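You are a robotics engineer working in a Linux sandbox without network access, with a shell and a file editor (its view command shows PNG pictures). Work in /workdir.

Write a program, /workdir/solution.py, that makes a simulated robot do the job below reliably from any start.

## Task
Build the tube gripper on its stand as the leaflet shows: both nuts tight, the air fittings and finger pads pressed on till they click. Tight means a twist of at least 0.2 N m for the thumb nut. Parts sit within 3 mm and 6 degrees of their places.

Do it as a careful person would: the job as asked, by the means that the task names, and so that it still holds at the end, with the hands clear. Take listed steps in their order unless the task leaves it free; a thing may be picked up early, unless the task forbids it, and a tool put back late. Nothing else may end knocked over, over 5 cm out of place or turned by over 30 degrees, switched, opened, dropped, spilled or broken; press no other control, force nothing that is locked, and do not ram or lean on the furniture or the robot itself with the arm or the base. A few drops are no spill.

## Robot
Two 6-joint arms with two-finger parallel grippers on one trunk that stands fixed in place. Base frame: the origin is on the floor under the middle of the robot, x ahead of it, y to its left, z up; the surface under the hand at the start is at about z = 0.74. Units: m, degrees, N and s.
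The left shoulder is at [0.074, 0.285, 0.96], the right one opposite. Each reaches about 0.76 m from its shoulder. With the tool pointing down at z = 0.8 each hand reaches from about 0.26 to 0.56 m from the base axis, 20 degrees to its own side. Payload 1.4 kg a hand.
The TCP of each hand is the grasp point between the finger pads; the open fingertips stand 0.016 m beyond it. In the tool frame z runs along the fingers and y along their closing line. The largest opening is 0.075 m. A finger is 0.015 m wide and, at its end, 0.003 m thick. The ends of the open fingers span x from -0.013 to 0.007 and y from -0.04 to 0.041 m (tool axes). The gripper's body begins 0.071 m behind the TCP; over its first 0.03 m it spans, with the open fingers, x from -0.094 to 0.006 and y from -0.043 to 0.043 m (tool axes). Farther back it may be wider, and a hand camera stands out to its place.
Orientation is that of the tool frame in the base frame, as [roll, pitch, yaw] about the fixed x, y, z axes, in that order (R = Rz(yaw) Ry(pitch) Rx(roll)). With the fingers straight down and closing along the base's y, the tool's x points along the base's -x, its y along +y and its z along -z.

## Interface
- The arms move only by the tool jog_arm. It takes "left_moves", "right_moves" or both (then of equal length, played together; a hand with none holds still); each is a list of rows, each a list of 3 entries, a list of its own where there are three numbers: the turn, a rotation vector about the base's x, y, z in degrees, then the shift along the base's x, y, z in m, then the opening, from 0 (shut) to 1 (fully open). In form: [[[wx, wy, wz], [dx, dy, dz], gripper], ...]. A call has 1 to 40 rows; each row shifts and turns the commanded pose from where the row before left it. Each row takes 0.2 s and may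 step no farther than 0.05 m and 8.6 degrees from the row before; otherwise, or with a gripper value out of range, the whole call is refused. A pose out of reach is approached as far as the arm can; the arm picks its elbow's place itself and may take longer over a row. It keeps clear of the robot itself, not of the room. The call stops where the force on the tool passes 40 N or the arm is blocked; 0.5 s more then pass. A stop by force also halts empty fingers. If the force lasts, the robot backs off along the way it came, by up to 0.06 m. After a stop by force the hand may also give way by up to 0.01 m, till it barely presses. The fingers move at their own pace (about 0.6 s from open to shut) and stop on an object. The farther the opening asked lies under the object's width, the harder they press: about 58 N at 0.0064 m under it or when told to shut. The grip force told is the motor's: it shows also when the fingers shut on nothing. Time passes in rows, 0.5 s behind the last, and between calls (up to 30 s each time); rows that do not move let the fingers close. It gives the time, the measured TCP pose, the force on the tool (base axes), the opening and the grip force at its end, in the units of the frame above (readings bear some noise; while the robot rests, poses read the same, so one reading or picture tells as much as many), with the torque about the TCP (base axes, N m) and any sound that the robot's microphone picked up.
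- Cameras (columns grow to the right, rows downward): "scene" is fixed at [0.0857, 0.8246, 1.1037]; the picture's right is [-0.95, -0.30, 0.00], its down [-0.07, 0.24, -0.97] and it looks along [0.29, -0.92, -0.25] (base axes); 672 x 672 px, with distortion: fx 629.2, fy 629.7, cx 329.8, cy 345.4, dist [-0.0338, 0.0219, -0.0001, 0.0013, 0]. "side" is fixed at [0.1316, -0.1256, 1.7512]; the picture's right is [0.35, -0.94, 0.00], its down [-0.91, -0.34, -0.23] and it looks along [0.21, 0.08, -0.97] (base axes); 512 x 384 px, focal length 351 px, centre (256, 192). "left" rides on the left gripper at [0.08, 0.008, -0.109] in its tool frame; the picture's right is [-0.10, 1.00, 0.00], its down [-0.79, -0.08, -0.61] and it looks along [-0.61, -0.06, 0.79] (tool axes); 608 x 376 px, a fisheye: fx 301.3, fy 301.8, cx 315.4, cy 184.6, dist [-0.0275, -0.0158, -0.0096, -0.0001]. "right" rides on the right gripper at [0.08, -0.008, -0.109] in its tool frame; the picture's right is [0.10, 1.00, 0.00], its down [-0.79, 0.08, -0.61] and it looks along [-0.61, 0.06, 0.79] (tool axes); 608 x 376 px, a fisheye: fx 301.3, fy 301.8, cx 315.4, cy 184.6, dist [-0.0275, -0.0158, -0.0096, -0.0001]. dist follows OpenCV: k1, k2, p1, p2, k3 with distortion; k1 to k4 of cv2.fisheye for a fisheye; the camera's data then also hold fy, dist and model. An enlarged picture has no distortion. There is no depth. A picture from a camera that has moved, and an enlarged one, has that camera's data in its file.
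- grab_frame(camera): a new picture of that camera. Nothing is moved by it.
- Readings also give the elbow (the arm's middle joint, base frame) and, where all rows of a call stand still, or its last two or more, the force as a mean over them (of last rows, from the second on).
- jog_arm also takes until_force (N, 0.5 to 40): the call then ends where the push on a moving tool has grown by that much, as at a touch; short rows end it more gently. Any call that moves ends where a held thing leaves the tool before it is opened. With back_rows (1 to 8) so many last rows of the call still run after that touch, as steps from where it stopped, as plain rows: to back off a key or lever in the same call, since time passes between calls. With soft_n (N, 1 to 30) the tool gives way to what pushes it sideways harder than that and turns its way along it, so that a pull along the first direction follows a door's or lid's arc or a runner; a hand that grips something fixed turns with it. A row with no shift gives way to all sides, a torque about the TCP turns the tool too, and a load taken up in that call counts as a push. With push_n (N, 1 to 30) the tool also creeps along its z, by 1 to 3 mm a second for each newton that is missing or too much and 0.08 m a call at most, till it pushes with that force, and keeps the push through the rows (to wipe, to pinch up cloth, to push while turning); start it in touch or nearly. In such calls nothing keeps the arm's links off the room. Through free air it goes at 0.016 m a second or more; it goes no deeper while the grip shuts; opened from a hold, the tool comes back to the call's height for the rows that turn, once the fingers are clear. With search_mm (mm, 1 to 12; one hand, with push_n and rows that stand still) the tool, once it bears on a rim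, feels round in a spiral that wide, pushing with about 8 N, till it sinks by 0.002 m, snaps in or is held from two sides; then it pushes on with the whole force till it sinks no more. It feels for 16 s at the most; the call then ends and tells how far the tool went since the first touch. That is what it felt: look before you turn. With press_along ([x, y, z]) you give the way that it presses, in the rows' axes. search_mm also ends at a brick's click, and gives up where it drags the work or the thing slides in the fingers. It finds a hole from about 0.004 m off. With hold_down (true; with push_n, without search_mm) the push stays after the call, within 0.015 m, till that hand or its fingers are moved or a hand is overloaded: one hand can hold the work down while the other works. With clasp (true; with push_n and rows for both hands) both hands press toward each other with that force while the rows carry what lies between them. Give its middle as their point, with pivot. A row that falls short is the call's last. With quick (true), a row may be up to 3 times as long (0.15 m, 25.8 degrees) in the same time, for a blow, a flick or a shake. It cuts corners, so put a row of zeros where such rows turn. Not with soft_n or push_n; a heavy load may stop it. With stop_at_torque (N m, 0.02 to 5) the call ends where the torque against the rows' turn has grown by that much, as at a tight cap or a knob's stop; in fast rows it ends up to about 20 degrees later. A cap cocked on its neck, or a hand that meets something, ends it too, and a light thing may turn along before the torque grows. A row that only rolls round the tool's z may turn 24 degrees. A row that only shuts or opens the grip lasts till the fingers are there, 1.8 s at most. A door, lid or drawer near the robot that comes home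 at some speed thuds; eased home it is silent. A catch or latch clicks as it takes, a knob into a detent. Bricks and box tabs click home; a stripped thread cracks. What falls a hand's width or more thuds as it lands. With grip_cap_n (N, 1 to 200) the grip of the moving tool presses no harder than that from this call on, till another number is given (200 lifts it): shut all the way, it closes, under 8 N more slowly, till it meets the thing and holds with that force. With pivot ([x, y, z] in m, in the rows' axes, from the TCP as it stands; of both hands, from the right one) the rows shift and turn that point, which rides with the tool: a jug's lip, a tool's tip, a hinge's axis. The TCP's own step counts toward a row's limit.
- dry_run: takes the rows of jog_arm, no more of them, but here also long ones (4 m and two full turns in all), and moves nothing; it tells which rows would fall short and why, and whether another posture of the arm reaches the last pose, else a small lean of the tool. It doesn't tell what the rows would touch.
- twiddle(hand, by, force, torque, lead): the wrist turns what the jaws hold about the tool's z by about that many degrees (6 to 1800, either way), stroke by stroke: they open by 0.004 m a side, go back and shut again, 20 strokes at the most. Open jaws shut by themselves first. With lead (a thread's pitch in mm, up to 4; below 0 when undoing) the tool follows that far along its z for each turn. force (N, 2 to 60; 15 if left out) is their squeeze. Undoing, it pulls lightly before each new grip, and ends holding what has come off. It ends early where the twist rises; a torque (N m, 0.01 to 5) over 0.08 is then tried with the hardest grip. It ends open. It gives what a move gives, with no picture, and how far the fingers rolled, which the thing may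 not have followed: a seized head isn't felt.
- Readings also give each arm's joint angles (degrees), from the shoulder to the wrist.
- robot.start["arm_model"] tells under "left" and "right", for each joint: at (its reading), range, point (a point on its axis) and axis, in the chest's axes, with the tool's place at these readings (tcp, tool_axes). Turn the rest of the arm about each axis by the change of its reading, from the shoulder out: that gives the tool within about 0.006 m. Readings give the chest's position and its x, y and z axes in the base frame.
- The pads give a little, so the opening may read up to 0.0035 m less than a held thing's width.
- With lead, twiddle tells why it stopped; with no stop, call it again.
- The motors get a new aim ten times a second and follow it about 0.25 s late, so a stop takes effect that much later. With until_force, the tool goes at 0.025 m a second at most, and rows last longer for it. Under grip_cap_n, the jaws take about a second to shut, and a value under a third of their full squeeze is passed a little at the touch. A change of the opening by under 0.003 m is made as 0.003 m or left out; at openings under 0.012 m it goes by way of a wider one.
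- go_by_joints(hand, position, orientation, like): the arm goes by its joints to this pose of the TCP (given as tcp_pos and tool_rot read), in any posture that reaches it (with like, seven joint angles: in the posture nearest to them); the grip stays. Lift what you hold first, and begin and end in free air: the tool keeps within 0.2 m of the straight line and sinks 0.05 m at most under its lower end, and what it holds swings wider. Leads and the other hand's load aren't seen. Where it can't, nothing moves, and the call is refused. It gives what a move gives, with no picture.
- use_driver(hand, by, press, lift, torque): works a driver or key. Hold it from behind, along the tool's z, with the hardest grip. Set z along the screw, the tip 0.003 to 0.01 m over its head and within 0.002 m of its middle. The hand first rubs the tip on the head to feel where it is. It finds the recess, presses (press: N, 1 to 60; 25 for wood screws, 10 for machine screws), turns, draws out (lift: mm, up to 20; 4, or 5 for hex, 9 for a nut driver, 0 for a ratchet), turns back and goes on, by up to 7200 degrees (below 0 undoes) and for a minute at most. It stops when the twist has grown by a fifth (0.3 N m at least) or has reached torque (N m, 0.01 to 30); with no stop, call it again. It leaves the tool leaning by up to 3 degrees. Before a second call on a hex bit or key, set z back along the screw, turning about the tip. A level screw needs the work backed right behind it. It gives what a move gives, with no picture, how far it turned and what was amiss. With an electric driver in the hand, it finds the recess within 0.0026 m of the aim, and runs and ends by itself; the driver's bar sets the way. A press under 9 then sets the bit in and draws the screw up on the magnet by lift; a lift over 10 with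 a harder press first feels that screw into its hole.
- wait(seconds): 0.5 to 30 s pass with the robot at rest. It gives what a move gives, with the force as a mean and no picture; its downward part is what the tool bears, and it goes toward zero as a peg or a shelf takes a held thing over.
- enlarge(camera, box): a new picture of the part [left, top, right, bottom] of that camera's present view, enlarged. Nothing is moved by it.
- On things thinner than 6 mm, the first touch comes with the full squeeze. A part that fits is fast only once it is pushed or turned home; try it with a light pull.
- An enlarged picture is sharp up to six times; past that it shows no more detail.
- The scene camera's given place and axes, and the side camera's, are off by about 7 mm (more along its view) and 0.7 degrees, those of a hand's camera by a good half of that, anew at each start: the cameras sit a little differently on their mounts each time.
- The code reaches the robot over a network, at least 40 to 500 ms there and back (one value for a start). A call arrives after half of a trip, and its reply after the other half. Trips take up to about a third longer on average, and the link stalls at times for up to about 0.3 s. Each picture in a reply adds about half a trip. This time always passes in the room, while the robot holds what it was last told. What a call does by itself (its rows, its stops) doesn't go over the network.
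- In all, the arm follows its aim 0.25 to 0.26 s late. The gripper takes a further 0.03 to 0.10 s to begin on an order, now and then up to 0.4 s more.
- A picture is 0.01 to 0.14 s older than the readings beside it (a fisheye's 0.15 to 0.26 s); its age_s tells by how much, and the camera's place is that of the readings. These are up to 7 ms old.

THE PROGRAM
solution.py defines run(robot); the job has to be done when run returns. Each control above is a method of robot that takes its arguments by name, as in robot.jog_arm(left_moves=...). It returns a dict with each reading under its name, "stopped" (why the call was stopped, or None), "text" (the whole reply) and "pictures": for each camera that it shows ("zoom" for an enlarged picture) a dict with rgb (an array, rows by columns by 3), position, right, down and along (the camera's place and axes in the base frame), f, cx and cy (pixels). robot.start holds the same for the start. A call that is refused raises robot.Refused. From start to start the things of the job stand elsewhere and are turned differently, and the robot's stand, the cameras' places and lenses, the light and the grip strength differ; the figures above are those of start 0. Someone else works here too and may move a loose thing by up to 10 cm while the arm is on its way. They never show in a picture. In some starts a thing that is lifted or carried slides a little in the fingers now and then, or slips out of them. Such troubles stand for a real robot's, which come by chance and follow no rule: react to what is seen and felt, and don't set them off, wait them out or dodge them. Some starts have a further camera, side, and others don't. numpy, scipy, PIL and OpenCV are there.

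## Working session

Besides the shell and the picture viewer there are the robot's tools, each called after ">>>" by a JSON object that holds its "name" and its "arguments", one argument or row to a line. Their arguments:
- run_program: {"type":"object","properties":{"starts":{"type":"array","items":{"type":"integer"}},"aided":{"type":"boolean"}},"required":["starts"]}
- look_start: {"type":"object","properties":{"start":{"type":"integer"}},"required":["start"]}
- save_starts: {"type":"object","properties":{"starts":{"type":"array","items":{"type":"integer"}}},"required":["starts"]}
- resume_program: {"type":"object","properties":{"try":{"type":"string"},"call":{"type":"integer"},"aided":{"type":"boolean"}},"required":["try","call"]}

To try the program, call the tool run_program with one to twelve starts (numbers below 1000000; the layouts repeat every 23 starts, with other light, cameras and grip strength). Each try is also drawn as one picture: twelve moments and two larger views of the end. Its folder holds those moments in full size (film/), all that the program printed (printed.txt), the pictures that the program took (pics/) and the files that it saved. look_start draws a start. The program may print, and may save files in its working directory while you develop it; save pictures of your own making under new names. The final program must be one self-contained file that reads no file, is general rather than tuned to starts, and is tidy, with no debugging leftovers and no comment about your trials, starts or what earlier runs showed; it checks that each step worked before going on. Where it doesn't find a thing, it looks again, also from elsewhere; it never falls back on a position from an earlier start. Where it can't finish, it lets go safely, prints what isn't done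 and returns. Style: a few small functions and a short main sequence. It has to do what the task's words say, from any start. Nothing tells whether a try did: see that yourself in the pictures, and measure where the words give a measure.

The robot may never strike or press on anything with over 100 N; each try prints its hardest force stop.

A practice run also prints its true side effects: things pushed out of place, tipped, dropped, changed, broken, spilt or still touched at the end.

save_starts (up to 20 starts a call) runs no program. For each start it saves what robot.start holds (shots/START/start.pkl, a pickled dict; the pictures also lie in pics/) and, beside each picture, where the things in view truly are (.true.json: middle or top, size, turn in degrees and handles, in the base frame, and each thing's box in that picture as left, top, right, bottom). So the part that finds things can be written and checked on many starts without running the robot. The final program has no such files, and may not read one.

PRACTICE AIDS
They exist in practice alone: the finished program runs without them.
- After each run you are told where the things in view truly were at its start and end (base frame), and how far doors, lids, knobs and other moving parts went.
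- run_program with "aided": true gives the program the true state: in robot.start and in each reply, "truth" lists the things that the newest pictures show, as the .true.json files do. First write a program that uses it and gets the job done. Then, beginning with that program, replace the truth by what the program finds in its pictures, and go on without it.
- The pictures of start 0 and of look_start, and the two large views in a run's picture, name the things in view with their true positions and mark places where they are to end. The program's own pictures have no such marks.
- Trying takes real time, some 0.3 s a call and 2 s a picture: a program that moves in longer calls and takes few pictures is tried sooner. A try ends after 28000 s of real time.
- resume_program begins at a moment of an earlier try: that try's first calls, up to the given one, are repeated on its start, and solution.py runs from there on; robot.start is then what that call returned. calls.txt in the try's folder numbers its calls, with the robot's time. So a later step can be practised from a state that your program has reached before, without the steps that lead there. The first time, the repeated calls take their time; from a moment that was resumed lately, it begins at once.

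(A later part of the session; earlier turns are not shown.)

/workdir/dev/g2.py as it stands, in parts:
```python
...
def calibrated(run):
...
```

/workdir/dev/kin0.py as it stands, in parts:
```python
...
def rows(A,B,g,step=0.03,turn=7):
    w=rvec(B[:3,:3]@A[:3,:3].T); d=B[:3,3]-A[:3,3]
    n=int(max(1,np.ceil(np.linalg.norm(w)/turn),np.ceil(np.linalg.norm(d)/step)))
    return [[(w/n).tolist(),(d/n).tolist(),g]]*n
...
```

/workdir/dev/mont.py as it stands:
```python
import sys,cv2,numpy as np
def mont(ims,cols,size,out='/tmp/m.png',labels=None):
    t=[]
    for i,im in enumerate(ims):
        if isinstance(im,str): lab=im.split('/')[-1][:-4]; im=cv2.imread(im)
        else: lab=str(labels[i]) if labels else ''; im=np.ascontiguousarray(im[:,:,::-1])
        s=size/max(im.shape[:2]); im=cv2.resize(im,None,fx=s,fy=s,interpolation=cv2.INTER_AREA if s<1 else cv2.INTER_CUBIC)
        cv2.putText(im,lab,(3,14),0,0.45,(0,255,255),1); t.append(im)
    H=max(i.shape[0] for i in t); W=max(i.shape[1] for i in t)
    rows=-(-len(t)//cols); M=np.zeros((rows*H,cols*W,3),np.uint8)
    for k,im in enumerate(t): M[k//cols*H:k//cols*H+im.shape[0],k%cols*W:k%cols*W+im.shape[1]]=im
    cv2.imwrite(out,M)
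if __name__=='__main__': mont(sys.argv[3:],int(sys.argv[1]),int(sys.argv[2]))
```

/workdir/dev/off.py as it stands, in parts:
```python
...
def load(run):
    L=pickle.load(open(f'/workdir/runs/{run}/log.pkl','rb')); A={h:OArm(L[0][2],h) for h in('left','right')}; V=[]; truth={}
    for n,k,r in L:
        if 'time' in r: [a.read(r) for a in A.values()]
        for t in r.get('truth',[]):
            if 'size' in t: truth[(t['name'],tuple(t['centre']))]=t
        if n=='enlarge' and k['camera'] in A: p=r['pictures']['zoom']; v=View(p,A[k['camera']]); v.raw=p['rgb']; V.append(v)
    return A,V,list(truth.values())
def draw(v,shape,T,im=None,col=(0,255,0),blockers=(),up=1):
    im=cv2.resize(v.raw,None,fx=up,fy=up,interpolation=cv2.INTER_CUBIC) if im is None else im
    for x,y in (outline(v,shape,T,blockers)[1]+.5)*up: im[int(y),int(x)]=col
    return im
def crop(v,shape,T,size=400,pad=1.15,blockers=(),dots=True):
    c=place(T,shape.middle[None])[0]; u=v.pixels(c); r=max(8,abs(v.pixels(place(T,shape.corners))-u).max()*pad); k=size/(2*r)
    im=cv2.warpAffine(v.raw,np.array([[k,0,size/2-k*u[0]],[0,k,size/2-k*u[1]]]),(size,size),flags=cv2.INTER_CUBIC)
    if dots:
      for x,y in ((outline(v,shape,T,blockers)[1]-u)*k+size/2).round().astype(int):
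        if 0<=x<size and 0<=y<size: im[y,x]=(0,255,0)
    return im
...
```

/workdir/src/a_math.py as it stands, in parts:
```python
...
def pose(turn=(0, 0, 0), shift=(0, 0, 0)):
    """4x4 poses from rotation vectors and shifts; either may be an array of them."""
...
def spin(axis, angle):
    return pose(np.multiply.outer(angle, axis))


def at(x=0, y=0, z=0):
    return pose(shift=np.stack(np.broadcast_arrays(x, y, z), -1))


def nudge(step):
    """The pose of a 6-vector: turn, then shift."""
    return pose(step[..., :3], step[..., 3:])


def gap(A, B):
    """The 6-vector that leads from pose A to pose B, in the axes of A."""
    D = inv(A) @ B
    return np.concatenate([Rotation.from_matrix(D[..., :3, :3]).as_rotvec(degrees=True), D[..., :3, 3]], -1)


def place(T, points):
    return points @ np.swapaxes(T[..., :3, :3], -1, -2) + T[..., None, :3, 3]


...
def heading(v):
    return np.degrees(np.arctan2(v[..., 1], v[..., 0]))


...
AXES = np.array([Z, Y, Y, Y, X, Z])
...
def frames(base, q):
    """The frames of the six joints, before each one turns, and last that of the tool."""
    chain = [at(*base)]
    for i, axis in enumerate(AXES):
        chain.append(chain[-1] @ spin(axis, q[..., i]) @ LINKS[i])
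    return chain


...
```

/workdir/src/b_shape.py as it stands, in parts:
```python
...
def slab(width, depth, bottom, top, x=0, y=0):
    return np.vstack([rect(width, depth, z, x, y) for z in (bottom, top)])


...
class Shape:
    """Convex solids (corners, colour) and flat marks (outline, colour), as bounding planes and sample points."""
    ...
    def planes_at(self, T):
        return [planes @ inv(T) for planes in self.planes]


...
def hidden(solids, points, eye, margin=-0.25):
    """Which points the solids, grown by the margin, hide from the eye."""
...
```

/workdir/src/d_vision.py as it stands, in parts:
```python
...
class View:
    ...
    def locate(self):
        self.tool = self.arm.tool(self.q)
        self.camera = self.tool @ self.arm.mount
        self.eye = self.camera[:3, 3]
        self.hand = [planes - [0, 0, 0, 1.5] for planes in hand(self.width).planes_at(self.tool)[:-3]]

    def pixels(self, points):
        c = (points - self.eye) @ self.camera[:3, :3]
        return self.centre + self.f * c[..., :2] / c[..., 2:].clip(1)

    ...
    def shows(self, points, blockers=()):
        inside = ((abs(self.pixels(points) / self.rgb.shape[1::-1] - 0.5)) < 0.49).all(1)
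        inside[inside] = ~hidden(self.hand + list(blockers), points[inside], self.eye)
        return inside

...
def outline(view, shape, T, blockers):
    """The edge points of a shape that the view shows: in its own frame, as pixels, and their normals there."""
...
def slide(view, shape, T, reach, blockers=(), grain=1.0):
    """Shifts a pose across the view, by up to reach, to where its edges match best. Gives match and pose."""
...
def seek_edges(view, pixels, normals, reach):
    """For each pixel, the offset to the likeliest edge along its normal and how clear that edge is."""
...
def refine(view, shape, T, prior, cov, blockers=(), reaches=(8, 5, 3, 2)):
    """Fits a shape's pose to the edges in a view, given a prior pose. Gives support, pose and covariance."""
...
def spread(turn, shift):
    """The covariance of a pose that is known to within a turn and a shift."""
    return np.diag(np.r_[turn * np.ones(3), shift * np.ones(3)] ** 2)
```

>>> {"name": "run_program", "arguments": {
  "starts": [2,7,10,13,15,16,18],
  "aided": true
}}

```text
start 2: the program ran to its end; ended at 76 s after 78 calls; force stops 0; side effects: none; picture: runs/013_start2/film.png
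truly, at the start (base frame, m): gripper stand middle [0.346, 0.262, 0.782], turned 3.0 degrees; spacer plate middle [0.28, 0.485, 0.761], turned 132.0 degrees; gripper body middle [0.51, 0.472, 0.81], turned 97.0 degrees; dowel pin middle [0.378, 0.153, 0.766], turned -167.0 degrees; jaw sensor middle [0.425, 0.084, 0.772], turned -89.0 degrees; gripper finger middle [0.407, 0.391, 0.767], turned 108.0 degrees; dowel pin middle [0.329, -0.026, 0.766], turned -12.0 degrees; jaw sensor middle [0.426, 0.039, 0.772], turned -89.0 degrees; gripper finger middle [0.293, 0.122, 0.767], turned 156.0 degrees; thumb nut middle [0.508, 0.242, 0.758], turned 125.0 degrees; red air fitting middle [0.285, -0.009, 0.757], turned -159.0 degrees; finger pad middle [0.5, -0.092, 0.75], turned -89.0 degrees; thumb nut middle [0.503, 0.124, 0.758], turned 117.0 degrees; blue air fitting middle [0.556, 0.256, 0.751], turned 28.0 degrees; finger pad middle [0.525, 0.076, 0.758], turned -35.0 degrees; beige kit board middle [0.387, 0.218, 0.752], turned -89.0 degrees
truly, at the end (base frame, m): gripper stand middle [0.346, 0.262, 0.782], turned 3.0 degrees; spacer plate middle [0.28, 0.485, 0.761], turned 132.0 degrees; gripper body middle [0.51, 0.472, 0.81], turned 97.0 degrees; dowel pin middle [0.378, 0.153, 0.766], turned -167.0 degrees; jaw sensor middle [0.425, 0.084, 0.772], turned -89.0 degrees; gripper finger middle [0.407, 0.391, 0.767], turned 108.0 degrees; dowel pin middle [0.329, -0.026, 0.766], turned -12.0 degrees; jaw sensor middle [0.426, 0.039, 0.772], turned -89.0 degrees; gripper finger middle [0.293, 0.122, 0.767], turned 156.0 degrees; thumb nut middle [0.508, 0.242, 0.758], turned 125.0 degrees; red air fitting middle [0.285, -0.009, 0.757], turned -159.0 degrees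; finger pad middle [0.5, -0.092, 0.75], turned -89.0 degrees; thumb nut middle [0.503, 0.124, 0.758], turned 117.0 degrees; blue air fitting middle [0.556, 0.256, 0.751], turned 28.0 degrees; finger pad middle [0.525, 0.076, 0.758], turned -35.0 degrees; brown mailer front wall middle [0.267, -0.49, 0.741], turned to 0.0 degrees (shut 90.0, open 0.0)
truly, parts that move: brown mailer left outer wall turns from 90 (shut) to 0 (open) degrees: 0 at the start, 0 to 0 on the way, 0 at the end; brown mailer front wall turns from 90 (shut) to 0 (open) degrees: 0 at the start, 0 to 0 on the way, 0 at the end
0.59

start 7: the program ran to its end; ended at 100 s after 78 calls; force stops 0; side effects: none; picture: runs/013_start7/film.png
truly, at the start (base frame, m): gripper stand middle [0.36, 0.061, 0.782], turned 166.0 degrees; spacer plate middle [0.35, 0.302, 0.764], turned -46.0 degrees; gripper body middle [0.57, 0.248, 0.81], turned 151.0 degrees; dowel pin middle [0.374, -0.246, 0.756], turned 64.0 degrees; jaw sensor middle [0.467, -0.074, 0.772], turned -89.0 degrees; gripper finger middle [0.301, 0.189, 0.767], turned -88.0 degrees; dowel pin middle [0.51, 0.143, 0.766], turned 19.0 degrees; jaw sensor middle [0.468, -0.119, 0.772], turned -89.0 degrees; gripper finger middle [0.379, 0.18, 0.767], turned 66.0 degrees; thumb nut middle [0.602, -0.14, 0.752], turned 16.0 degrees; red air fitting middle [0.602, 0.087, 0.759], turned -6.0 degrees; finger pad middle [0.364, -0.137, 0.758], turned 106.0 degrees; thumb nut middle [0.41, -0.061, 0.758], turned 107.0 degrees; blue air fitting middle [0.473, -0.169, 0.757], turned 107.0 degrees; finger pad middle [0.562, 0.022, 0.758], turned 101.0 degrees; beige kit board middle [0.43, 0.06, 0.752], turned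 -89.0 degrees
truly, at the end (base frame, m): gripper stand middle [0.36, 0.061, 0.782], turned 166.0 degrees; spacer plate middle [0.35, 0.302, 0.764], turned -46.0 degrees; gripper body middle [0.57, 0.248, 0.81], turned 151.0 degrees; dowel pin middle [0.374, -0.246, 0.756], turned 64.0 degrees; jaw sensor middle [0.467, -0.074, 0.772], turned -89.0 degrees; gripper finger middle [0.301, 0.189, 0.767], turned -88.0 degrees; dowel pin middle [0.51, 0.143, 0.766], turned 19.0 degrees; jaw sensor middle [0.468, -0.119, 0.772], turned -89.0 degrees; gripper finger middle [0.379, 0.18, 0.767], turned 66.0 degrees; thumb nut middle [0.602, -0.14, 0.752], turned 16.0 degrees; red air fitting middle [0.602, 0.087, 0.759], turned -6.0 degrees; finger pad middle [0.364, -0.137, 0.758], turned 106.0 degrees; thumb nut middle [0.41, -0.061, 0.758], turned 107.0 degrees; blue air fitting middle [0.473, -0.169, 0.757], turned 107.0 degrees; finger pad middle [0.562, 0.022, 0.758], turned 101.0 degrees; brown mailer left front ear middle [0.318, -0.505, 0.741], turned to -0.0 degrees (shut 90.0, open 0.0)
truly, parts that move: brown mailer left inner wall turns from 90 (shut) to 0 (open) degrees: 0 at the start, 0 to 0 on the way, 0 at the end; brown mailer left front ear turns from 90 (shut) to 0 (open) degrees: -0 at the start, -0 to -0 on the way, -0 at the end
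0.45

start 10: the program ran to its end; ended at 91 s after 78 calls; force stops 0; side effects: none; picture: runs/013_start10/film.png
truly, at the start (base frame, m): gripper stand middle [0.468, 0.197, 0.782], turned -92.0 degrees; spacer plate middle [0.364, 0.372, 0.763], turned 160.0 degrees; gripper body middle [0.52, 0.422, 0.81], turned 80.0 degrees; dowel pin middle [0.312, 0.191, 0.766], turned -31.0 degrees; jaw sensor middle [0.473, 0.061, 0.772], turned -92.0 degrees; gripper finger middle [0.311, 0.032, 0.767], turned 10.0 degrees; dowel pin middle [0.384, -0.117, 0.744], turned 174.0 degrees; jaw sensor middle [0.472, 0.016, 0.772], turned -92.0 degrees; gripper finger middle [0.282, 0.131, 0.767], turned 160.0 degrees; thumb nut middle [0.356, -0.064, 0.758], turned 167.0 degrees; red air fitting middle [0.583, -0.052, 0.757], turned -102.0 degrees; finger pad middle [0.348, 0.145, 0.758], turned 109.0 degrees; thumb nut middle [0.573, 0.138, 0.758], turned 66.0 degrees; blue air fitting middle [0.447, 0.006, 0.757], turned 3.0 degrees; finger pad middle [0.629, 0.17, 0.75], turned -30.0 degrees; brown mailer left front ear middle [0.318, -0.355, 0.741], turned to -0.0 degrees (shut 90.0, open 0.0)
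truly, at the end (base frame, m): gripper stand middle [0.468, 0.197, 0.782], turned -92.0 degrees; spacer plate middle [0.364, 0.372, 0.763], turned 160.0 degrees; gripper body middle [0.52, 0.422, 0.81], turned 80.0 degrees; dowel pin middle [0.312, 0.191, 0.766], turned -31.0 degrees; jaw sensor middle [0.473, 0.061, 0.772], turned -92.0 degrees; gripper finger middle [0.311, 0.032, 0.767], turned 10.0 degrees; dowel pin middle [0.384, -0.117, 0.744], turned 174.0 degrees; jaw sensor middle [0.472, 0.016, 0.772], turned -92.0 degrees; gripper finger middle [0.282, 0.131, 0.767], turned 160.0 degrees; thumb nut middle [0.356, -0.064, 0.758], turned 167.0 degrees; red air fitting middle [0.583, -0.052, 0.757], turned -102.0 degrees; finger pad middle [0.348, 0.145, 0.758], turned 109.0 degrees; thumb nut middle [0.573, 0.138, 0.758], turned 66.0 degrees; blue air fitting middle [0.447, 0.006, 0.757], turned 3.0 degrees; finger pad middle [0.629, 0.17, 0.75], turned -30.0 degrees; brown mailer front wall middle [0.317, -0.49, 0.741], turned to 0.0 degrees (shut 90.0, open 0.0)
truly, parts that move: brown mailer left front ear turns from 90 (shut) to 0 (open) degrees: -0 at the start, -0 to -0 on the way, -0 at the end; brown mailer front wall turns from 90 (shut) to 0 (open) degrees: 0 at the start, 0 to 0 on the way, 0 at the end; brown mailer left inner wall turns from 90 (shut) to 0 (open) degrees: 0 at the start, 0 to 0 on the way, 0 at the end
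0.52

start 13: the program ran to its end; ended at 85 s after 78 calls; force stops 0; side effects: none; picture: runs/013_start13/film.png
truly, at the start (base frame, m): gripper stand middle [0.497, 0.021, 0.782], turned -90.0 degrees; spacer plate middle [0.347, 0.003, 0.756], turned -102.0 degrees; gripper body middle [0.657, 0.218, 0.807], turned 123.0 degrees; dowel pin middle [0.617, -0.185, 0.766], turned 159.0 degrees; jaw sensor middle [0.506, -0.114, 0.772], turned -90.0 degrees; gripper finger middle [0.433, -0.167, 0.767], turned -75.0 degrees; dowel pin middle [0.371, -0.245, 0.766], turned 167.0 degrees; jaw sensor middle [0.505, -0.159, 0.772], turned -90.0 degrees; gripper finger middle [0.462, -0.261, 0.767], turned -119.0 degrees; thumb nut middle [0.647, -0.081, 0.753], turned -91.0 degrees; red air fitting middle [0.651, 0.017, 0.747], turned -18.0 degrees; finger pad middle [0.507, 0.143, 0.758], turned -40.0 degrees; thumb nut middle [0.511, -0.203, 0.758], turned -130.0 degrees; blue air fitting middle [0.644, -0.278, 0.747], turned 26.0 degrees; finger pad middle [0.405, 0.004, 0.758], turned 174.0 degrees; sample label middle [0.586, -0.385, 0.815], turned -90.0 degrees
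truly, at the end (base frame, m): gripper stand middle [0.497, 0.021, 0.782], turned -90.0 degrees; spacer plate middle [0.347, 0.003, 0.756], turned -102.0 degrees; gripper body middle [0.657, 0.218, 0.807], turned 123.0 degrees; dowel pin middle [0.617, -0.185, 0.766], turned 159.0 degrees; jaw sensor middle [0.506, -0.114, 0.772], turned -90.0 degrees; gripper finger middle [0.433, -0.167, 0.767], turned -75.0 degrees; dowel pin middle [0.371, -0.245, 0.766], turned 167.0 degrees; jaw sensor middle [0.505, -0.159, 0.772], turned -90.0 degrees; gripper finger middle [0.462, -0.261, 0.767], turned -119.0 degrees; thumb nut middle [0.647, -0.081, 0.753], turned -91.0 degrees; red air fitting middle [0.651, 0.017, 0.747], turned -18.0 degrees; finger pad middle [0.507, 0.143, 0.758], turned -40.0 degrees; thumb nut middle [0.511, -0.203, 0.758], turned -130.0 degrees; blue air fitting middle [0.644, -0.278, 0.747], turned 26.0 degrees; finger pad middle [0.405, 0.004, 0.758], turned 174.0 degrees; brown mailer left front ear middle [0.368, -0.555, 0.741], turned to -0.0 degrees (shut 90.0, open 0.0)
truly, parts that move: brown mailer left inner wall turns from 90 (shut) to 0 (open) degrees: 0 at the start, 0 to 0 on the way, 0 at the end; brown mailer left front ear turns from 90 (shut) to 0 (open) degrees: -0 at the start, -0 to -0 on the way, -0 at the end
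0.76

start 15: the program ran to its end; ended at 94 s after 78 calls; force stops 0; side effects: none; picture: runs/013_start15/film.png
truly, at the start (base frame, m): gripper stand middle [0.589, 0.075, 0.782], turned -98.0 degrees; spacer plate middle [0.422, 0.338, 0.763], turned 14.0 degrees; gripper body middle [0.612, 0.251, 0.81], turned -176.0 degrees; dowel pin middle [0.488, -0.063, 0.766], turned -163.0 degrees; jaw sensor middle [0.54, -0.057, 0.772], turned -90.0 degrees; gripper finger middle [0.372, 0.003, 0.767], turned 47.0 degrees; dowel pin middle [0.37, -0.08, 0.766], turned -176.0 degrees; jaw sensor middle [0.54, -0.102, 0.772], turned -90.0 degrees; gripper finger middle [0.481, 0.214, 0.767], turned -75.0 degrees; thumb nut middle [0.436, -0.034, 0.758], turned -61.0 degrees; red air fitting middle [0.507, -0.21, 0.757], turned -32.0 degrees; finger pad middle [0.369, 0.093, 0.758], turned -47.0 degrees; thumb nut middle [0.488, 0.122, 0.758], turned 102.0 degrees; blue air fitting middle [0.424, 0.047, 0.757], turned 104.0 degrees; finger pad middle [0.346, 0.212, 0.758], turned 177.0 degrees; beige kit board middle [0.505, 0.078, 0.752], turned -90.0 degrees
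truly, at the end (base frame, m): gripper stand middle [0.589, 0.075, 0.782], turned -98.0 degrees; spacer plate middle [0.422, 0.338, 0.763], turned 14.0 degrees; gripper body middle [0.612, 0.251, 0.81], turned -176.0 degrees; dowel pin middle [0.488, -0.063, 0.766], turned -163.0 degrees; jaw sensor middle [0.54, -0.057, 0.772], turned -90.0 degrees; gripper finger middle [0.372, 0.003, 0.767], turned 47.0 degrees; dowel pin middle [0.37, -0.08, 0.766], turned -176.0 degrees; jaw sensor middle [0.54, -0.102, 0.772], turned -90.0 degrees; gripper finger middle [0.481, 0.214, 0.767], turned -75.0 degrees; thumb nut middle [0.436, -0.034, 0.758], turned -61.0 degrees; red air fitting middle [0.507, -0.21, 0.757], turned -32.0 degrees; finger pad middle [0.369, 0.093, 0.758], turned -47.0 degrees; thumb nut middle [0.488, 0.122, 0.758], turned 102.0 degrees; blue air fitting middle [0.424, 0.047, 0.757], turned 104.0 degrees; finger pad middle [0.346, 0.212, 0.758], turned 177.0 degrees; brown mailer left front ear middle [0.368, -0.505, 0.741], turned to -0.0 degrees (shut 90.0, open 0.0)
truly, parts that move: brown mailer left front ear turns from 90 (shut) to 0 (open) degrees: -0 at the start, -0 to -0 on the way, -0 at the end
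0.44

start 16: the program ran to its end; ended at 96 s after 78 calls; force stops 0; side effects: none; picture: runs/013_start16/film.png
truly, at the start (base frame, m): gripper stand middle [0.422, 0.115, 0.782], turned -93.0 degrees; spacer plate middle [0.273, 0.366, 0.756], turned 78.0 degrees; gripper body middle [0.614, 0.032, 0.798], turned -94.0 degrees; dowel pin middle [0.555, 0.312, 0.766], turned -106.0 degrees; jaw sensor middle [0.425, -0.02, 0.772], turned -93.0 degrees; gripper finger middle [0.238, 0.104, 0.767], turned -84.0 degrees; dowel pin middle [0.456, -0.167, 0.766], turned -144.0 degrees; jaw sensor middle [0.423, -0.065, 0.772], turned -93.0 degrees; gripper finger middle [0.225, 0.152, 0.757], turned -139.0 degrees; thumb nut middle [0.265, -0.149, 0.758], turned 100.0 degrees; red air fitting middle [0.301, 0.118, 0.757], turned -94.0 degrees; finger pad middle [0.298, 0.027, 0.758], turned 76.0 degrees; thumb nut middle [0.378, -0.172, 0.758], turned 99.0 degrees; blue air fitting middle [0.32, -0.021, 0.757], turned -56.0 degrees; finger pad middle [0.273, -0.029, 0.758], turned -174.0 degrees; beige kit board middle [0.397, 0.116, 0.752], turned -93.0 degrees
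truly, at the end (base frame, m): gripper stand middle [0.422, 0.115, 0.782], turned -93.0 degrees; spacer plate middle [0.273, 0.366, 0.756], turned 78.0 degrees; gripper body middle [0.614, 0.032, 0.798], turned -94.0 degrees; dowel pin middle [0.555, 0.312, 0.766], turned -106.0 degrees; jaw sensor middle [0.425, -0.02, 0.772], turned -93.0 degrees; gripper finger middle [0.238, 0.104, 0.767], turned -84.0 degrees; dowel pin middle [0.456, -0.167, 0.766], turned -144.0 degrees; jaw sensor middle [0.423, -0.065, 0.772], turned -93.0 degrees; gripper finger middle [0.225, 0.152, 0.757], turned -139.0 degrees; thumb nut middle [0.265, -0.149, 0.758], turned 100.0 degrees; red air fitting middle [0.301, 0.118, 0.757], turned -94.0 degrees; finger pad middle [0.298, 0.027, 0.758], turned 76.0 degrees; thumb nut middle [0.378, -0.172, 0.758], turned 99.0 degrees; blue air fitting middle [0.32, -0.021, 0.757], turned -56.0 degrees; finger pad middle [0.273, -0.029, 0.758], turned -174.0 degrees; brown mailer left front ear middle [0.268, -0.455, 0.741], turned to -0.0 degrees (shut 90.0, open 0.0)
truly, parts that move: brown mailer left wall top turns from 90 (shut) to 0 (open) degrees: 0 at the start, 0 to 0 on the way, 0 at the end; brown mailer left front ear turns from 90 (shut) to 0 (open) degrees: -0 at the start, -0 to -0 on the way, -0 at the end
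0.52

start 18: the program ran to its end; ended at 101 s after 78 calls; force stops 0; side effects: none; picture: runs/013_start18/film.png
truly, at the start (base frame, m): gripper stand middle [0.564, -0.002, 0.781], turned -12.0 degrees; spacer plate middle [0.342, 0.31, 0.76], turned 10.0 degrees; gripper body middle [0.581, 0.236, 0.81], turned -44.0 degrees; dowel pin middle [0.26, 0.074, 0.744], turned 88.0 degrees; jaw sensor middle [0.471, -0.099, 0.772], turned -90.0 degrees; gripper finger middle [0.377, -0.315, 0.757], turned -76.0 degrees; dowel pin middle [0.311, -0.143, 0.766], turned 58.0 degrees; jaw sensor middle [0.47, -0.144, 0.772], turned -90.0 degrees; gripper finger middle [0.334, 0.176, 0.767], turned 139.0 degrees; thumb nut middle [0.334, 0.02, 0.758], turned 27.0 degrees; red air fitting middle [0.587, 0.129, 0.757], turned 95.0 degrees; finger pad middle [0.566, -0.241, 0.758], turned 61.0 degrees; thumb nut middle [0.286, -0.081, 0.758], turned -129.0 degrees; blue air fitting middle [0.343, -0.035, 0.757], turned 92.0 degrees; finger pad middle [0.329, 0.12, 0.758], turned 67.0 degrees; beige kit board middle [0.436, 0.036, 0.752], turned -90.0 degrees
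truly, at the end (base frame, m): gripper stand middle [0.564, -0.002, 0.781], turned -12.0 degrees; spacer plate middle [0.342, 0.31, 0.76], turned 10.0 degrees; gripper body middle [0.581, 0.236, 0.81], turned -44.0 degrees; dowel pin middle [0.26, 0.074, 0.744], turned 88.0 degrees; jaw sensor middle [0.471, -0.099, 0.772], turned -90.0 degrees; gripper finger middle [0.377, -0.315, 0.757], turned -76.0 degrees; dowel pin middle [0.311, -0.143, 0.766], turned 58.0 degrees; jaw sensor middle [0.47, -0.144, 0.772], turned -90.0 degrees; gripper finger middle [0.334, 0.176, 0.767], turned 139.0 degrees; thumb nut middle [0.334, 0.02, 0.758], turned 27.0 degrees; red air fitting middle [0.587, 0.129, 0.757], turned 95.0 degrees; finger pad middle [0.566, -0.241, 0.758], turned 61.0 degrees; thumb nut middle [0.286, -0.081, 0.758], turned -129.0 degrees; blue air fitting middle [0.343, -0.035, 0.757], turned 92.0 degrees; finger pad middle [0.329, 0.12, 0.758], turned 67.0 degrees; brown mailer left front ear middle [0.318, -0.555, 0.741], turned to -0.0 degrees (shut 90.0, open 0.0)
truly, parts that move: brown mailer left front ear turns from 90 (shut) to 0 (open) degrees: -0 at the start, -0 to -0 on the way, -0 at the end
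0.54
```

```bash
cd /workdir/dev; python -c "
import time,sys; sys.path.insert(0,'../src')
from a_math import *
t0=time.time(); M=np.random.rand(300,300); [M@M for i in range(200)]; [pose((1,2,3)) for i in range(5000)]; print(round(time.time()-t0,2))"; python g2.py 013_start{2,7,10,13,15,16,18} | grep -v '^ \|^calib'
```

```text
0.33
013_start2 13 stand [341.35 266.89 780.99] [0.346, 0.262, 0.782] 2.7 3.0 0.8 0 rms [0.63 0.59 0.62 1.74 1.82 1.35]
013_start7 14 stand [345.02  66.24 780.64] [0.36, 0.061, 0.782] 166.5 166.0 1.0 0 rms [0.29 0.2  0.15 1.3  1.71 0.79]
013_start10 15 stand [475.99 186.43 780.89] [0.468, 0.197, 0.782] -93.3 -92.0 0.5 0 rms [0.29 0.34 0.12 0.69 0.86 1.01]
013_start13 14 stand [491.01  10.48 781.33] [0.497, 0.021, 0.782] -92.1 -90.0 0.3 0 rms [0.31 0.35 0.35 1.8  1.16 1.31]
013_start15 14 stand [582.3   62.46 780.84] [0.589, 0.075, 0.782] -99.8 -98.0 0.6 0 rms [0.42 0.36 0.23 1.44 1.01 0.81]
013_start16 15 stand [419.38 117.92 780.98] [0.422, 0.115, 0.782] -92.3 -93.0 0.4 0 rms [0.15 0.21 0.19 0.78 0.75 1.03]
013_start18 14 stand [557.72   0.64 780.43] [0.564, -0.002, 0.781] -11.2 -12.0 2.3 2 rms [0.25 0.2  0.14 0.72 1.11 1.08]
{'W': (188.8, 0.03), 'D': (118.72, 0.03), 'z0': (-27.6, 0.04), 'z1': (-11.85, 0.02), 'by': (-10.2, 0.02), 'd': (48.03, 0.02), 'y': (-0.0, 0.02), 'sd': (5.76, 0.02), 'sh': (33.4, 0.07), 'yw': (180.38, 0.06), 'yd': (14.29, 0.01), 'yy': (-59.13, 0.02), 'hd': (8.56, 0.05), 'hx': (35.95, 0.03), 'hy': (10.66, 0.04)}
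```

```bash
cd /workdir/dev; cat > g3.py <<'E'
from off import *
def make(p,w):
    S=[[(x,w/2+p['y%d'%i]+y,p['z%d'%i]) for x in(p['b%d'%i],p['f']) for y in(0,p['t%d'%i])] for i in range(3)]
    F=[np.array(a+b) for a,b in zip(S,S[1:])]; s=Shape([(f*[1,k,1],BLACK) for f in F for k in(1,-1)],step=.7)
    e=s.edges; s.edges=e[(abs(e[:,5])>.3)|(e[:,2]>p['z0']-.1)]; return s
par=dict(z0=16,z1=-4,z2=-30,f=6.5,b0=-4,b1=-20,b2=-45,t0=2.3,t1=7,t2=17,y0=0,y1=0,y2=.8)
def sil(v,m,T):
    return m
if __name__=='__main__':
  cams=[]
  for run in glob.glob('/workdir/runs/013*'):
    A,V,tr=load(run.split('/')[-1])
    for k in(0,2):
        vs=V[k:k+2]
        for v in vs: v.hand=[]; v.camera=v.arm.mount0; v.eye=v.camera[:3,3]
        m=make(par,vs[0].width); s,T=slide(vs[0],m,np.eye(4),10); s,T,_=refine(vs[0],m,T,np.eye(4),spread(.3,4),(),(20,12,8,5,3)); cams.append([vs,T,run[-8:]])
  free=[k for k in par if k not in('z2','y0')]
  for r in(12,8,5,3,3,3):
    H=np.eye(len(free))*.5; b=np.zeros(len(free)); cache={}
    for o in cams:
        vs,T,_=o; rows=[]
        for v in vs:
            w=round(v.width,1); m=make(par,w); key=lambda s:np.c_[s.edges[:,:3],3*(s.edges[:,6:9]+s.edges[:,9:]),3*abs(s.edges[:,3:6])]
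            P,u,n=outline(v,m,T,()); k=~hidden(m.planes_at(T),v.eye+(place(T,P)-v.eye)*3,v.eye,-.15); P,u,n=P[k],u[k],n[k]; idx=cKDTree(m.edges[:,:3]).query(P)[1]; D=[]
            for q in free:
                m2=make({**par,q:par[q]+.02},w); d=m2.edges[cKDTree(key(m2)).query(key(m)[idx])[1],:3]-P; t=m.edges[idx,3:6]; d=(d-t*(d*t).sum(1)[:,None])/.02; d[norm(d,axis=1)>3]=0; D.append(d)
            e,c=seek_edges(v,u,n,r); rel=inv(v.camera)@T; C=place(rel,P); push=v.f/C[:,2:]*np.c_[n,-(n*C[:,:2]).sum(1)/C[:,2]]@rel[:3,:3]
            rows.append(np.c_[np.radians(np.cross(P,push)),push,(np.array(D)*push).sum(2).T,e,c/(1+(e/(r/3))**2)*.3])
        R=np.vstack(rows); Jp,Jg,e,W=R[:,:6],R[:,6:-2],R[:,-2],R[:,-1]; L=inv(spread(.3,3)); pull=L@gap(T,np.eye(4)); Hp=Jp.T*W@Jp+L; bp=Jp.T*W@e+pull; Cx=Jp.T*W@Jg
        H+=Jg.T*W@Jg-Cx.T@solve(Hp,Cx); b+=Jg.T*W@e-Cx.T@solve(Hp,bp); cache[id(o)]=(Hp,bp,Cx)
    d=solve(H,b)
    for k,x in zip(free,d): par[k]=round(par[k]+x,2)
    for o in cams: Hp,bp,Cx=cache[id(o)]; o[1]=o[1]@nudge(solve(Hp,bp-Cx@d))
  print({k:(float(par[k]),round(float(s),2)) for k,s in zip(free,np.sqrt(np.diag(inv(H))))})
  G=np.array([gap(np.eye(4),T) for _,T,_ in cams]); print(G.mean(0),G.std(0))
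  for vs,T,run in cams[:8]:
      a=vs[0].arm; cal=pickle.load(open(glob.glob('/workdir/runs/013*'+run[-7:]+'/cal.pkl')[0],'rb'))[0][a.side]; print(run,a.side,gap(a.mount0,inv(T)@a.mount0),gap(a.mount0,cal[1]))
  mont([draw(v,make(par,v.width),T,(255*(v.raw/255.)**.6).astype(np.uint8)) for vs,T,_ in cams[:3] for v in vs],3,608)
E
rm -f /tmp/m.png; time python g3.py
```

```text
{'z0': (16.07, 0.58), 'z1': (-10.65, 0.59), 'f': (5.95, 0.54), 'b0': (-6.69, 0.55), 'b1': (-28.99, 0.57), 'b2': (-47.26, 0.74), 't0': (2.84, 0.03), 't1': (6.93, 0.05), 't2': (13.5, 0.21), 'y1': (0.66, 0.03), 'y2': (2.12, 0.06)}
[-0.15 -0.02 -0.07 -0.19  1.18 -0.05] [0.31 0.25 0.22 3.76 2.66 2.98]
_start15 left [-0.25 -0.35 -0.24 -1.32  0.92  4.65] [-0.27 -0.47 -0.21 -0.84  2.83  3.06]
_start15 right [-0.04 -0.12  0.12 -2.17 -1.12 -1.16] [-0.11 -0.16  0.18 -1.88  0.53 -2.64]
_start16 left [ 0.22  0.08  0.25  5.31  0.5  -2.92] [ 0.12  0.21  0.1   4.51  1.31 -5.51]
_start16 right [ 0.27 -0.5  -0.2  -1.14  2.43 -0.9 ] [ 0.03 -0.39 -0.25 -0.99  3.74 -5.25]
_start10 left [ 0.21 -0.07  0.02 -2.3   0.73  2.65] [ 0.08 -0.07  0.05 -2.13  2.01 -0.01]
_start10 right [0.08 0.08 0.23 1.53 0.5  0.16] [ 0.04  0.07  0.03  1.58  2.68 -2.28]
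_start18 left [-0.27  0.06 -0.35 -2.6   1.4   2.32] [-0.36 -0.14 -0.27 -1.8   4.24 -3.07]
_start18 right [-0.28 -0.37  0.11 -1.82 -4.84 -7.83] [-0.31 -0.05 -0.13 -2.43 -3.19 -8.44]
real	0m18.541s
user	0m18.117s
sys	0m0.476s
```

View /tmp/m.png

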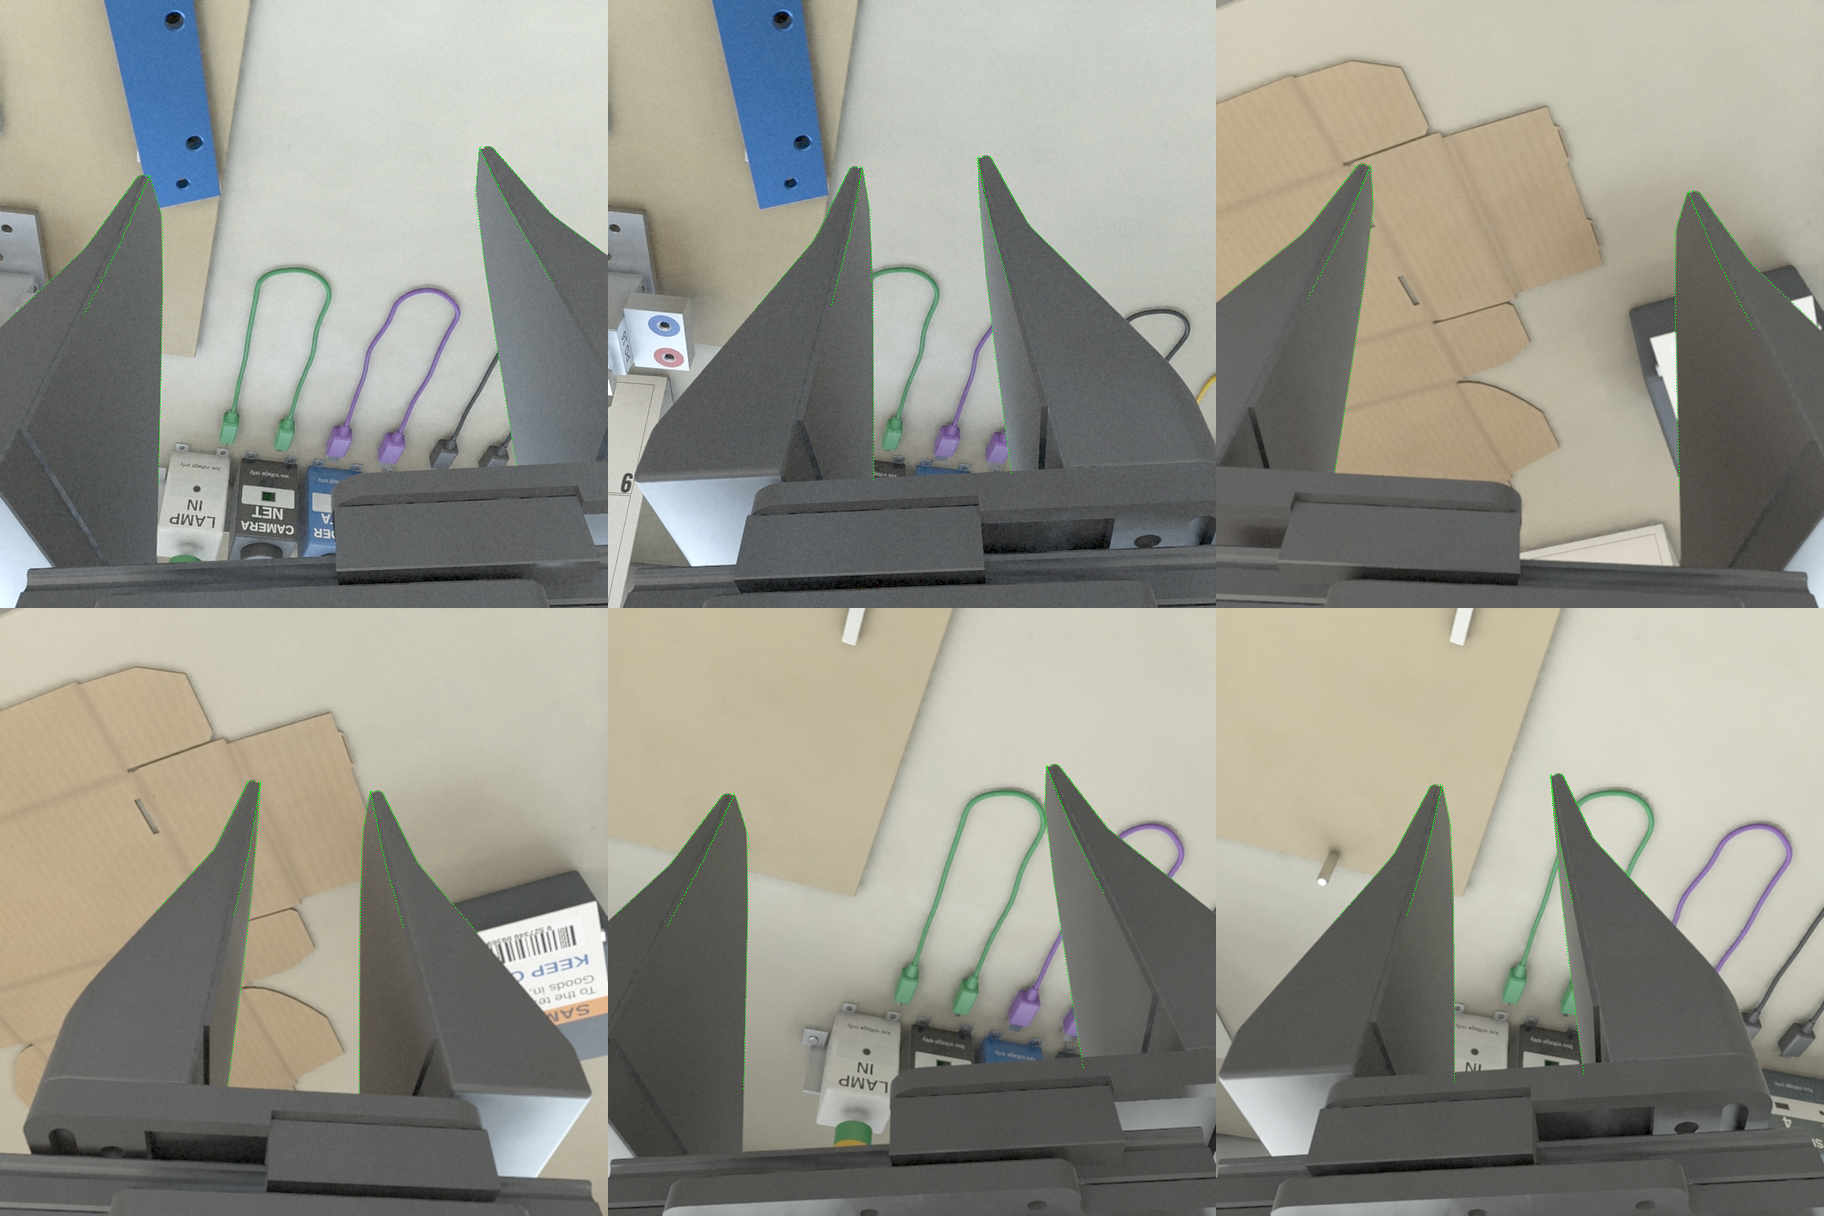

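```bash
cd /workdir/dev; cat > g4.py <<'E'
from off import *
import g2,g3,os
g2.par.update(W=188.8,D=118.8,z1=-11.9,by=-10.2,sd=5.8,sh=33.4,yy=-59.1,hy=10.7)
g3.par.update(z0=16,z1=-10.65,f=6,b0=-6.7,b1=-29,b2=-47.3,t0=2.84,t1=6.93,t2=13.5,y1=.66,y2=2.1)
if not os.path.exists('g4.pkl'):
  D=[]
  for run in sorted(glob.glob('/workdir/runs/013*')):
    A,V,tr,S,T0=g2.calibrated(run.split('/')[-1]); M={}
    for k in(0,2):
        T,C=np.eye(4),spread(.3,3.5)
        for v in V[k:k+2]:
            v.hand=[]; v.camera=v.arm.mount0; v.eye=v.camera[:3,3]; m=g3.make(g3.par,v.width); P=T
            if v is V[k]: T=slide(v,m,T,10)[1]
            s,T,C=refine(v,m,T,P,C,(),(12,8,5,3,2))
        M[v.arm.side]=(inv(T)@v.arm.mount0,v.arm.mount0)
    D.append((M,[(v.arm.side,v.q,Mm,C) for v,Mm,C in S],T0,[t for t in tr if t['name']=='gripper stand'][0]))
  pickle.dump(D,open('g4.pkl','wb'))
D=pickle.load(open('g4.pkl','rb'))
def tau(B,Q):
    ch=frames(B.T,Q); t=np.zeros(Q.shape); ms=[(2,[0,0,-130],1.2),(3,[30,0,-120],1.),(4,[0,0,-20],.45),(5,[0,0,10],.4),(6,[-40,0,-110],.9)]
    for k,c,m in ms:
        p=place(ch[k],np.array([c],float))[:,0]
        for j in range(1,min(k,6)): t[:,j]+=(np.cross(p-ch[j][:,:3,3],[0,0,-9.81*m/1000])*(ch[j][:,:3,:3]@AXES[j])).sum(1)
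    return t
def solve_all(use,per=()):
    tot=0; n=0; Hs=np.eye(12)*.01; bs=np.zeros(12); res=[]
    for M,S,T0,t in D:
        I=np.array([s[0]=='right' for s in S])*1; Q=np.array([s[1] for s in S]); Ms=np.array([s[2] for s in S]); B=np.array([[60,300,960],[60,-300,960]])[I]; M0=np.array([M['left'][0],M['right'][0]])[I]; tq=tau(B,Q)
        T00=at(*T0[:2,3],781)@spin(Z,heading(T0[:3,0]))
        def model(x):
            y=x[:24].reshape(2,12)[I]; g=x[30:]+G; q=Q+y[:,:6]+tq*np.r_[0,g[:5]]+np.tanh(tq/.05)*np.r_[0,0,0,g[5:8]]
            return gap(Ms,inv(at(0,0,g[8])@frames(B.T,q)[-1]@at(g[10],0,g[9])@M0@nudge(y[:,6:]))@T00@nudge(x[24:30]))
        ts=.2 if t['tilt']<1 else 2; sig=np.r_[[1.5]*6,[.2]*3,[.5]*3,[1.5]*6,[.2]*3,[.5]*3,ts,ts,5,20,20,.5,[per[i] if i in per else 1e-4 for i in range(12)]]; x=np.zeros(42)
        for it in range(4):
            e=model(x); J=np.stack([(model(x+d*1e-3)-e)*1e3 for d in np.eye(42)],-1); H=np.diag(1/sig**2); b=-x/sig**2; chi=[]; H2=0; b2=0
            for s,i,ei,Ji in zip(S,I*12,e,J):
                W=inv(s[3]+Ji[:,i:i+6]@Ji[:,i:i+6].T*.07**2); chi.append(ei@W@ei); W=W/(1+chi[-1]/15*(it>0)); H2=H2+Ji.T@W@Ji; b2=b2-Ji.T@W@ei
            d=solve(H+H2,b+b2); x+=d
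        Cx=H2[:,30:]; Hs+=H2[30:,30:]-Cx.T@solve(H+H2,Cx); bs+=b2[30:]-Cx.T@d; tot+=(15*np.log(1+np.array(chi)/15)).sum()+(x**2/sig**2).sum(); n+=len(S); res.append(x)
    if use: G[use]+=solve(Hs[np.ix_(use,use)],bs[use])
    return tot/n,np.array(res)
for use in([],[9],[8],[0,1,2,3,4],[5,6,7],[0,1,2,3,5,6,7],[0,1,2,3,4,5,6,7,8,9,10]):
    G=np.zeros(12); solve_all(use); solve_all(use); c,x=solve_all(use); print(use,round(c,2),G,'\n    off mean',(x[:,:6].mean(0)+x[:,12:18].mean(0))/2,'sd',np.r_[x[:,:6],x[:,12:18]].std(0))
E
time python g4.py | grep -v '^calib\|^ chi\|^013'
```

```text
[] 10.06 [0. 0. 0. 0. 0. 0. 0. 0. 0. 0. 0. 0.] 
    off mean [-0.61  0.11  0.27  1.09 -0.43  0.89] sd [1.09 0.37 0.52 1.62 1.08 2.77]
[9] 9.38 [ 0.    0.    0.    0.    0.    0.    0.    0.    0.   -3.77  0.    0.  ] 
    off mean [-0.59  0.34  0.48  0.88 -0.45  0.9 ] sd [1.08 0.38 0.49 1.61 1.09 2.78]
[8] 9.84 [0.   0.   0.   0.   0.   0.   0.   0.   4.52 0.   0.   0.  ] 
    off mean [-0.59  0.39  0.73  0.51 -0.44  0.9 ] sd [1.1  0.37 0.48 1.63 1.07 2.76]
[0, 1, 2, 3, 4] 9.16 [ 0.06 -0.01  0.62  0.76  5.47  0.    0.    0.    0.    0.    0.    0.  ] 
    off mean [-0.59 -0.5   0.27  1.12 -0.46  0.88] sd [1.08 0.36 0.5  1.59 1.09 2.78]
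[5, 6, 7] 9.49 [0.   0.   0.   0.   0.   0.29 0.09 0.27 0.   0.   0.   0.  ] 
    off mean [-0.62  0.09  0.22  0.95 -0.44  0.88] sd [1.07 0.4  0.52 1.65 1.08 2.78]
[0, 1, 2, 3, 5, 6, 7] 9.08 [ 0.05 -0.    0.47  0.87  0.    0.15 -0.04  0.29  0.    0.    0.    0.  ] 
    off mean [-0.59 -0.46  0.27  1.02 -0.46  0.88] sd [1.08 0.37 0.48 1.61 1.09 2.78]
[0, 1, 2, 3, 4, 5, 6, 7, 8, 9, 10] 8.84 [ 0.04  0.05  0.26  0.58  4.75  0.15 -0.01  0.02  2.78 -1.44  0.05  0.  ] 
    off mean [-0.58 -0.14  0.37  0.59 -0.47  0.88] sd [1.07 0.38 0.48 1.62 1.1  2.79]
real	0m38.052s
user	0m37.419s
sys	0m0.616s
```

```bash
cd /workdir/dev; cat >> off.py <<'E'
def loadcal(run):
    A,V,tr=load(run); cal,T0=pickle.load(open(f'/workdir/runs/{run}/cal.pkl','rb'))
    for h,a in A.items(): a.offset,a.mount=cal[h]
    for v in V: v.locate()
    t=[t for t in tr if t['name']=='gripper stand'][0]; W=at(*T0[:2,3],0)@at(0,0,0)@spin(Z,heading(T0[:3,0]))@at(0,-10,0)@inv(at(*np.array(t['centre'][:2])*1000,0)@spin(Z,t['yaw']))
    for t in tr: t['c']=place(W,np.array([t['centre']])*1000)[0]; t['yw']=t['yaw']+heading(W[:3,0])
    return A,V,tr,T0
RUNS=sorted(r.split('/')[-1] for r in glob.glob('/workdir/runs/013*'))
def closeups(runs=RUNS):
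    for run in runs:
        A,V,tr,T0=loadcal(run)
        for t in tr:
            c=[v for v in V if v.f>(1200 if t['size'][0]<.1 else 750) and v.shows(t['c'][None])[0] and abs(v.pixels(t['c'])-304).max()<240]
            if c: yield run,t,c
E
rm -f /tmp/m.png; python -c "
from off import *
G={}
for run,t,c in closeups():
    G.setdefault(t['name'].split()[-1],[]).append((crop(c[0],Shape([(slab(2,2,-20,20),0),(slab(40,40,-1,1),0)]),at(*t['c']),230,.95,dots=False),t['tilt']))
ims=[];lab=[]
for k in('fitting','nut','pad','finger','pin'):
    g=sorted(G[k],key=lambda a:-abs(a[1]-(0 if k!='fitting' and k!='pad' else 90)))[:8]; ims+=[(255*(a[0]/255.)**.75).astype(np.uint8) for a in g]; lab+=[a[1] for a in g]
mont(ims,8,230,labels=lab)"
```

```text
(no output)
```

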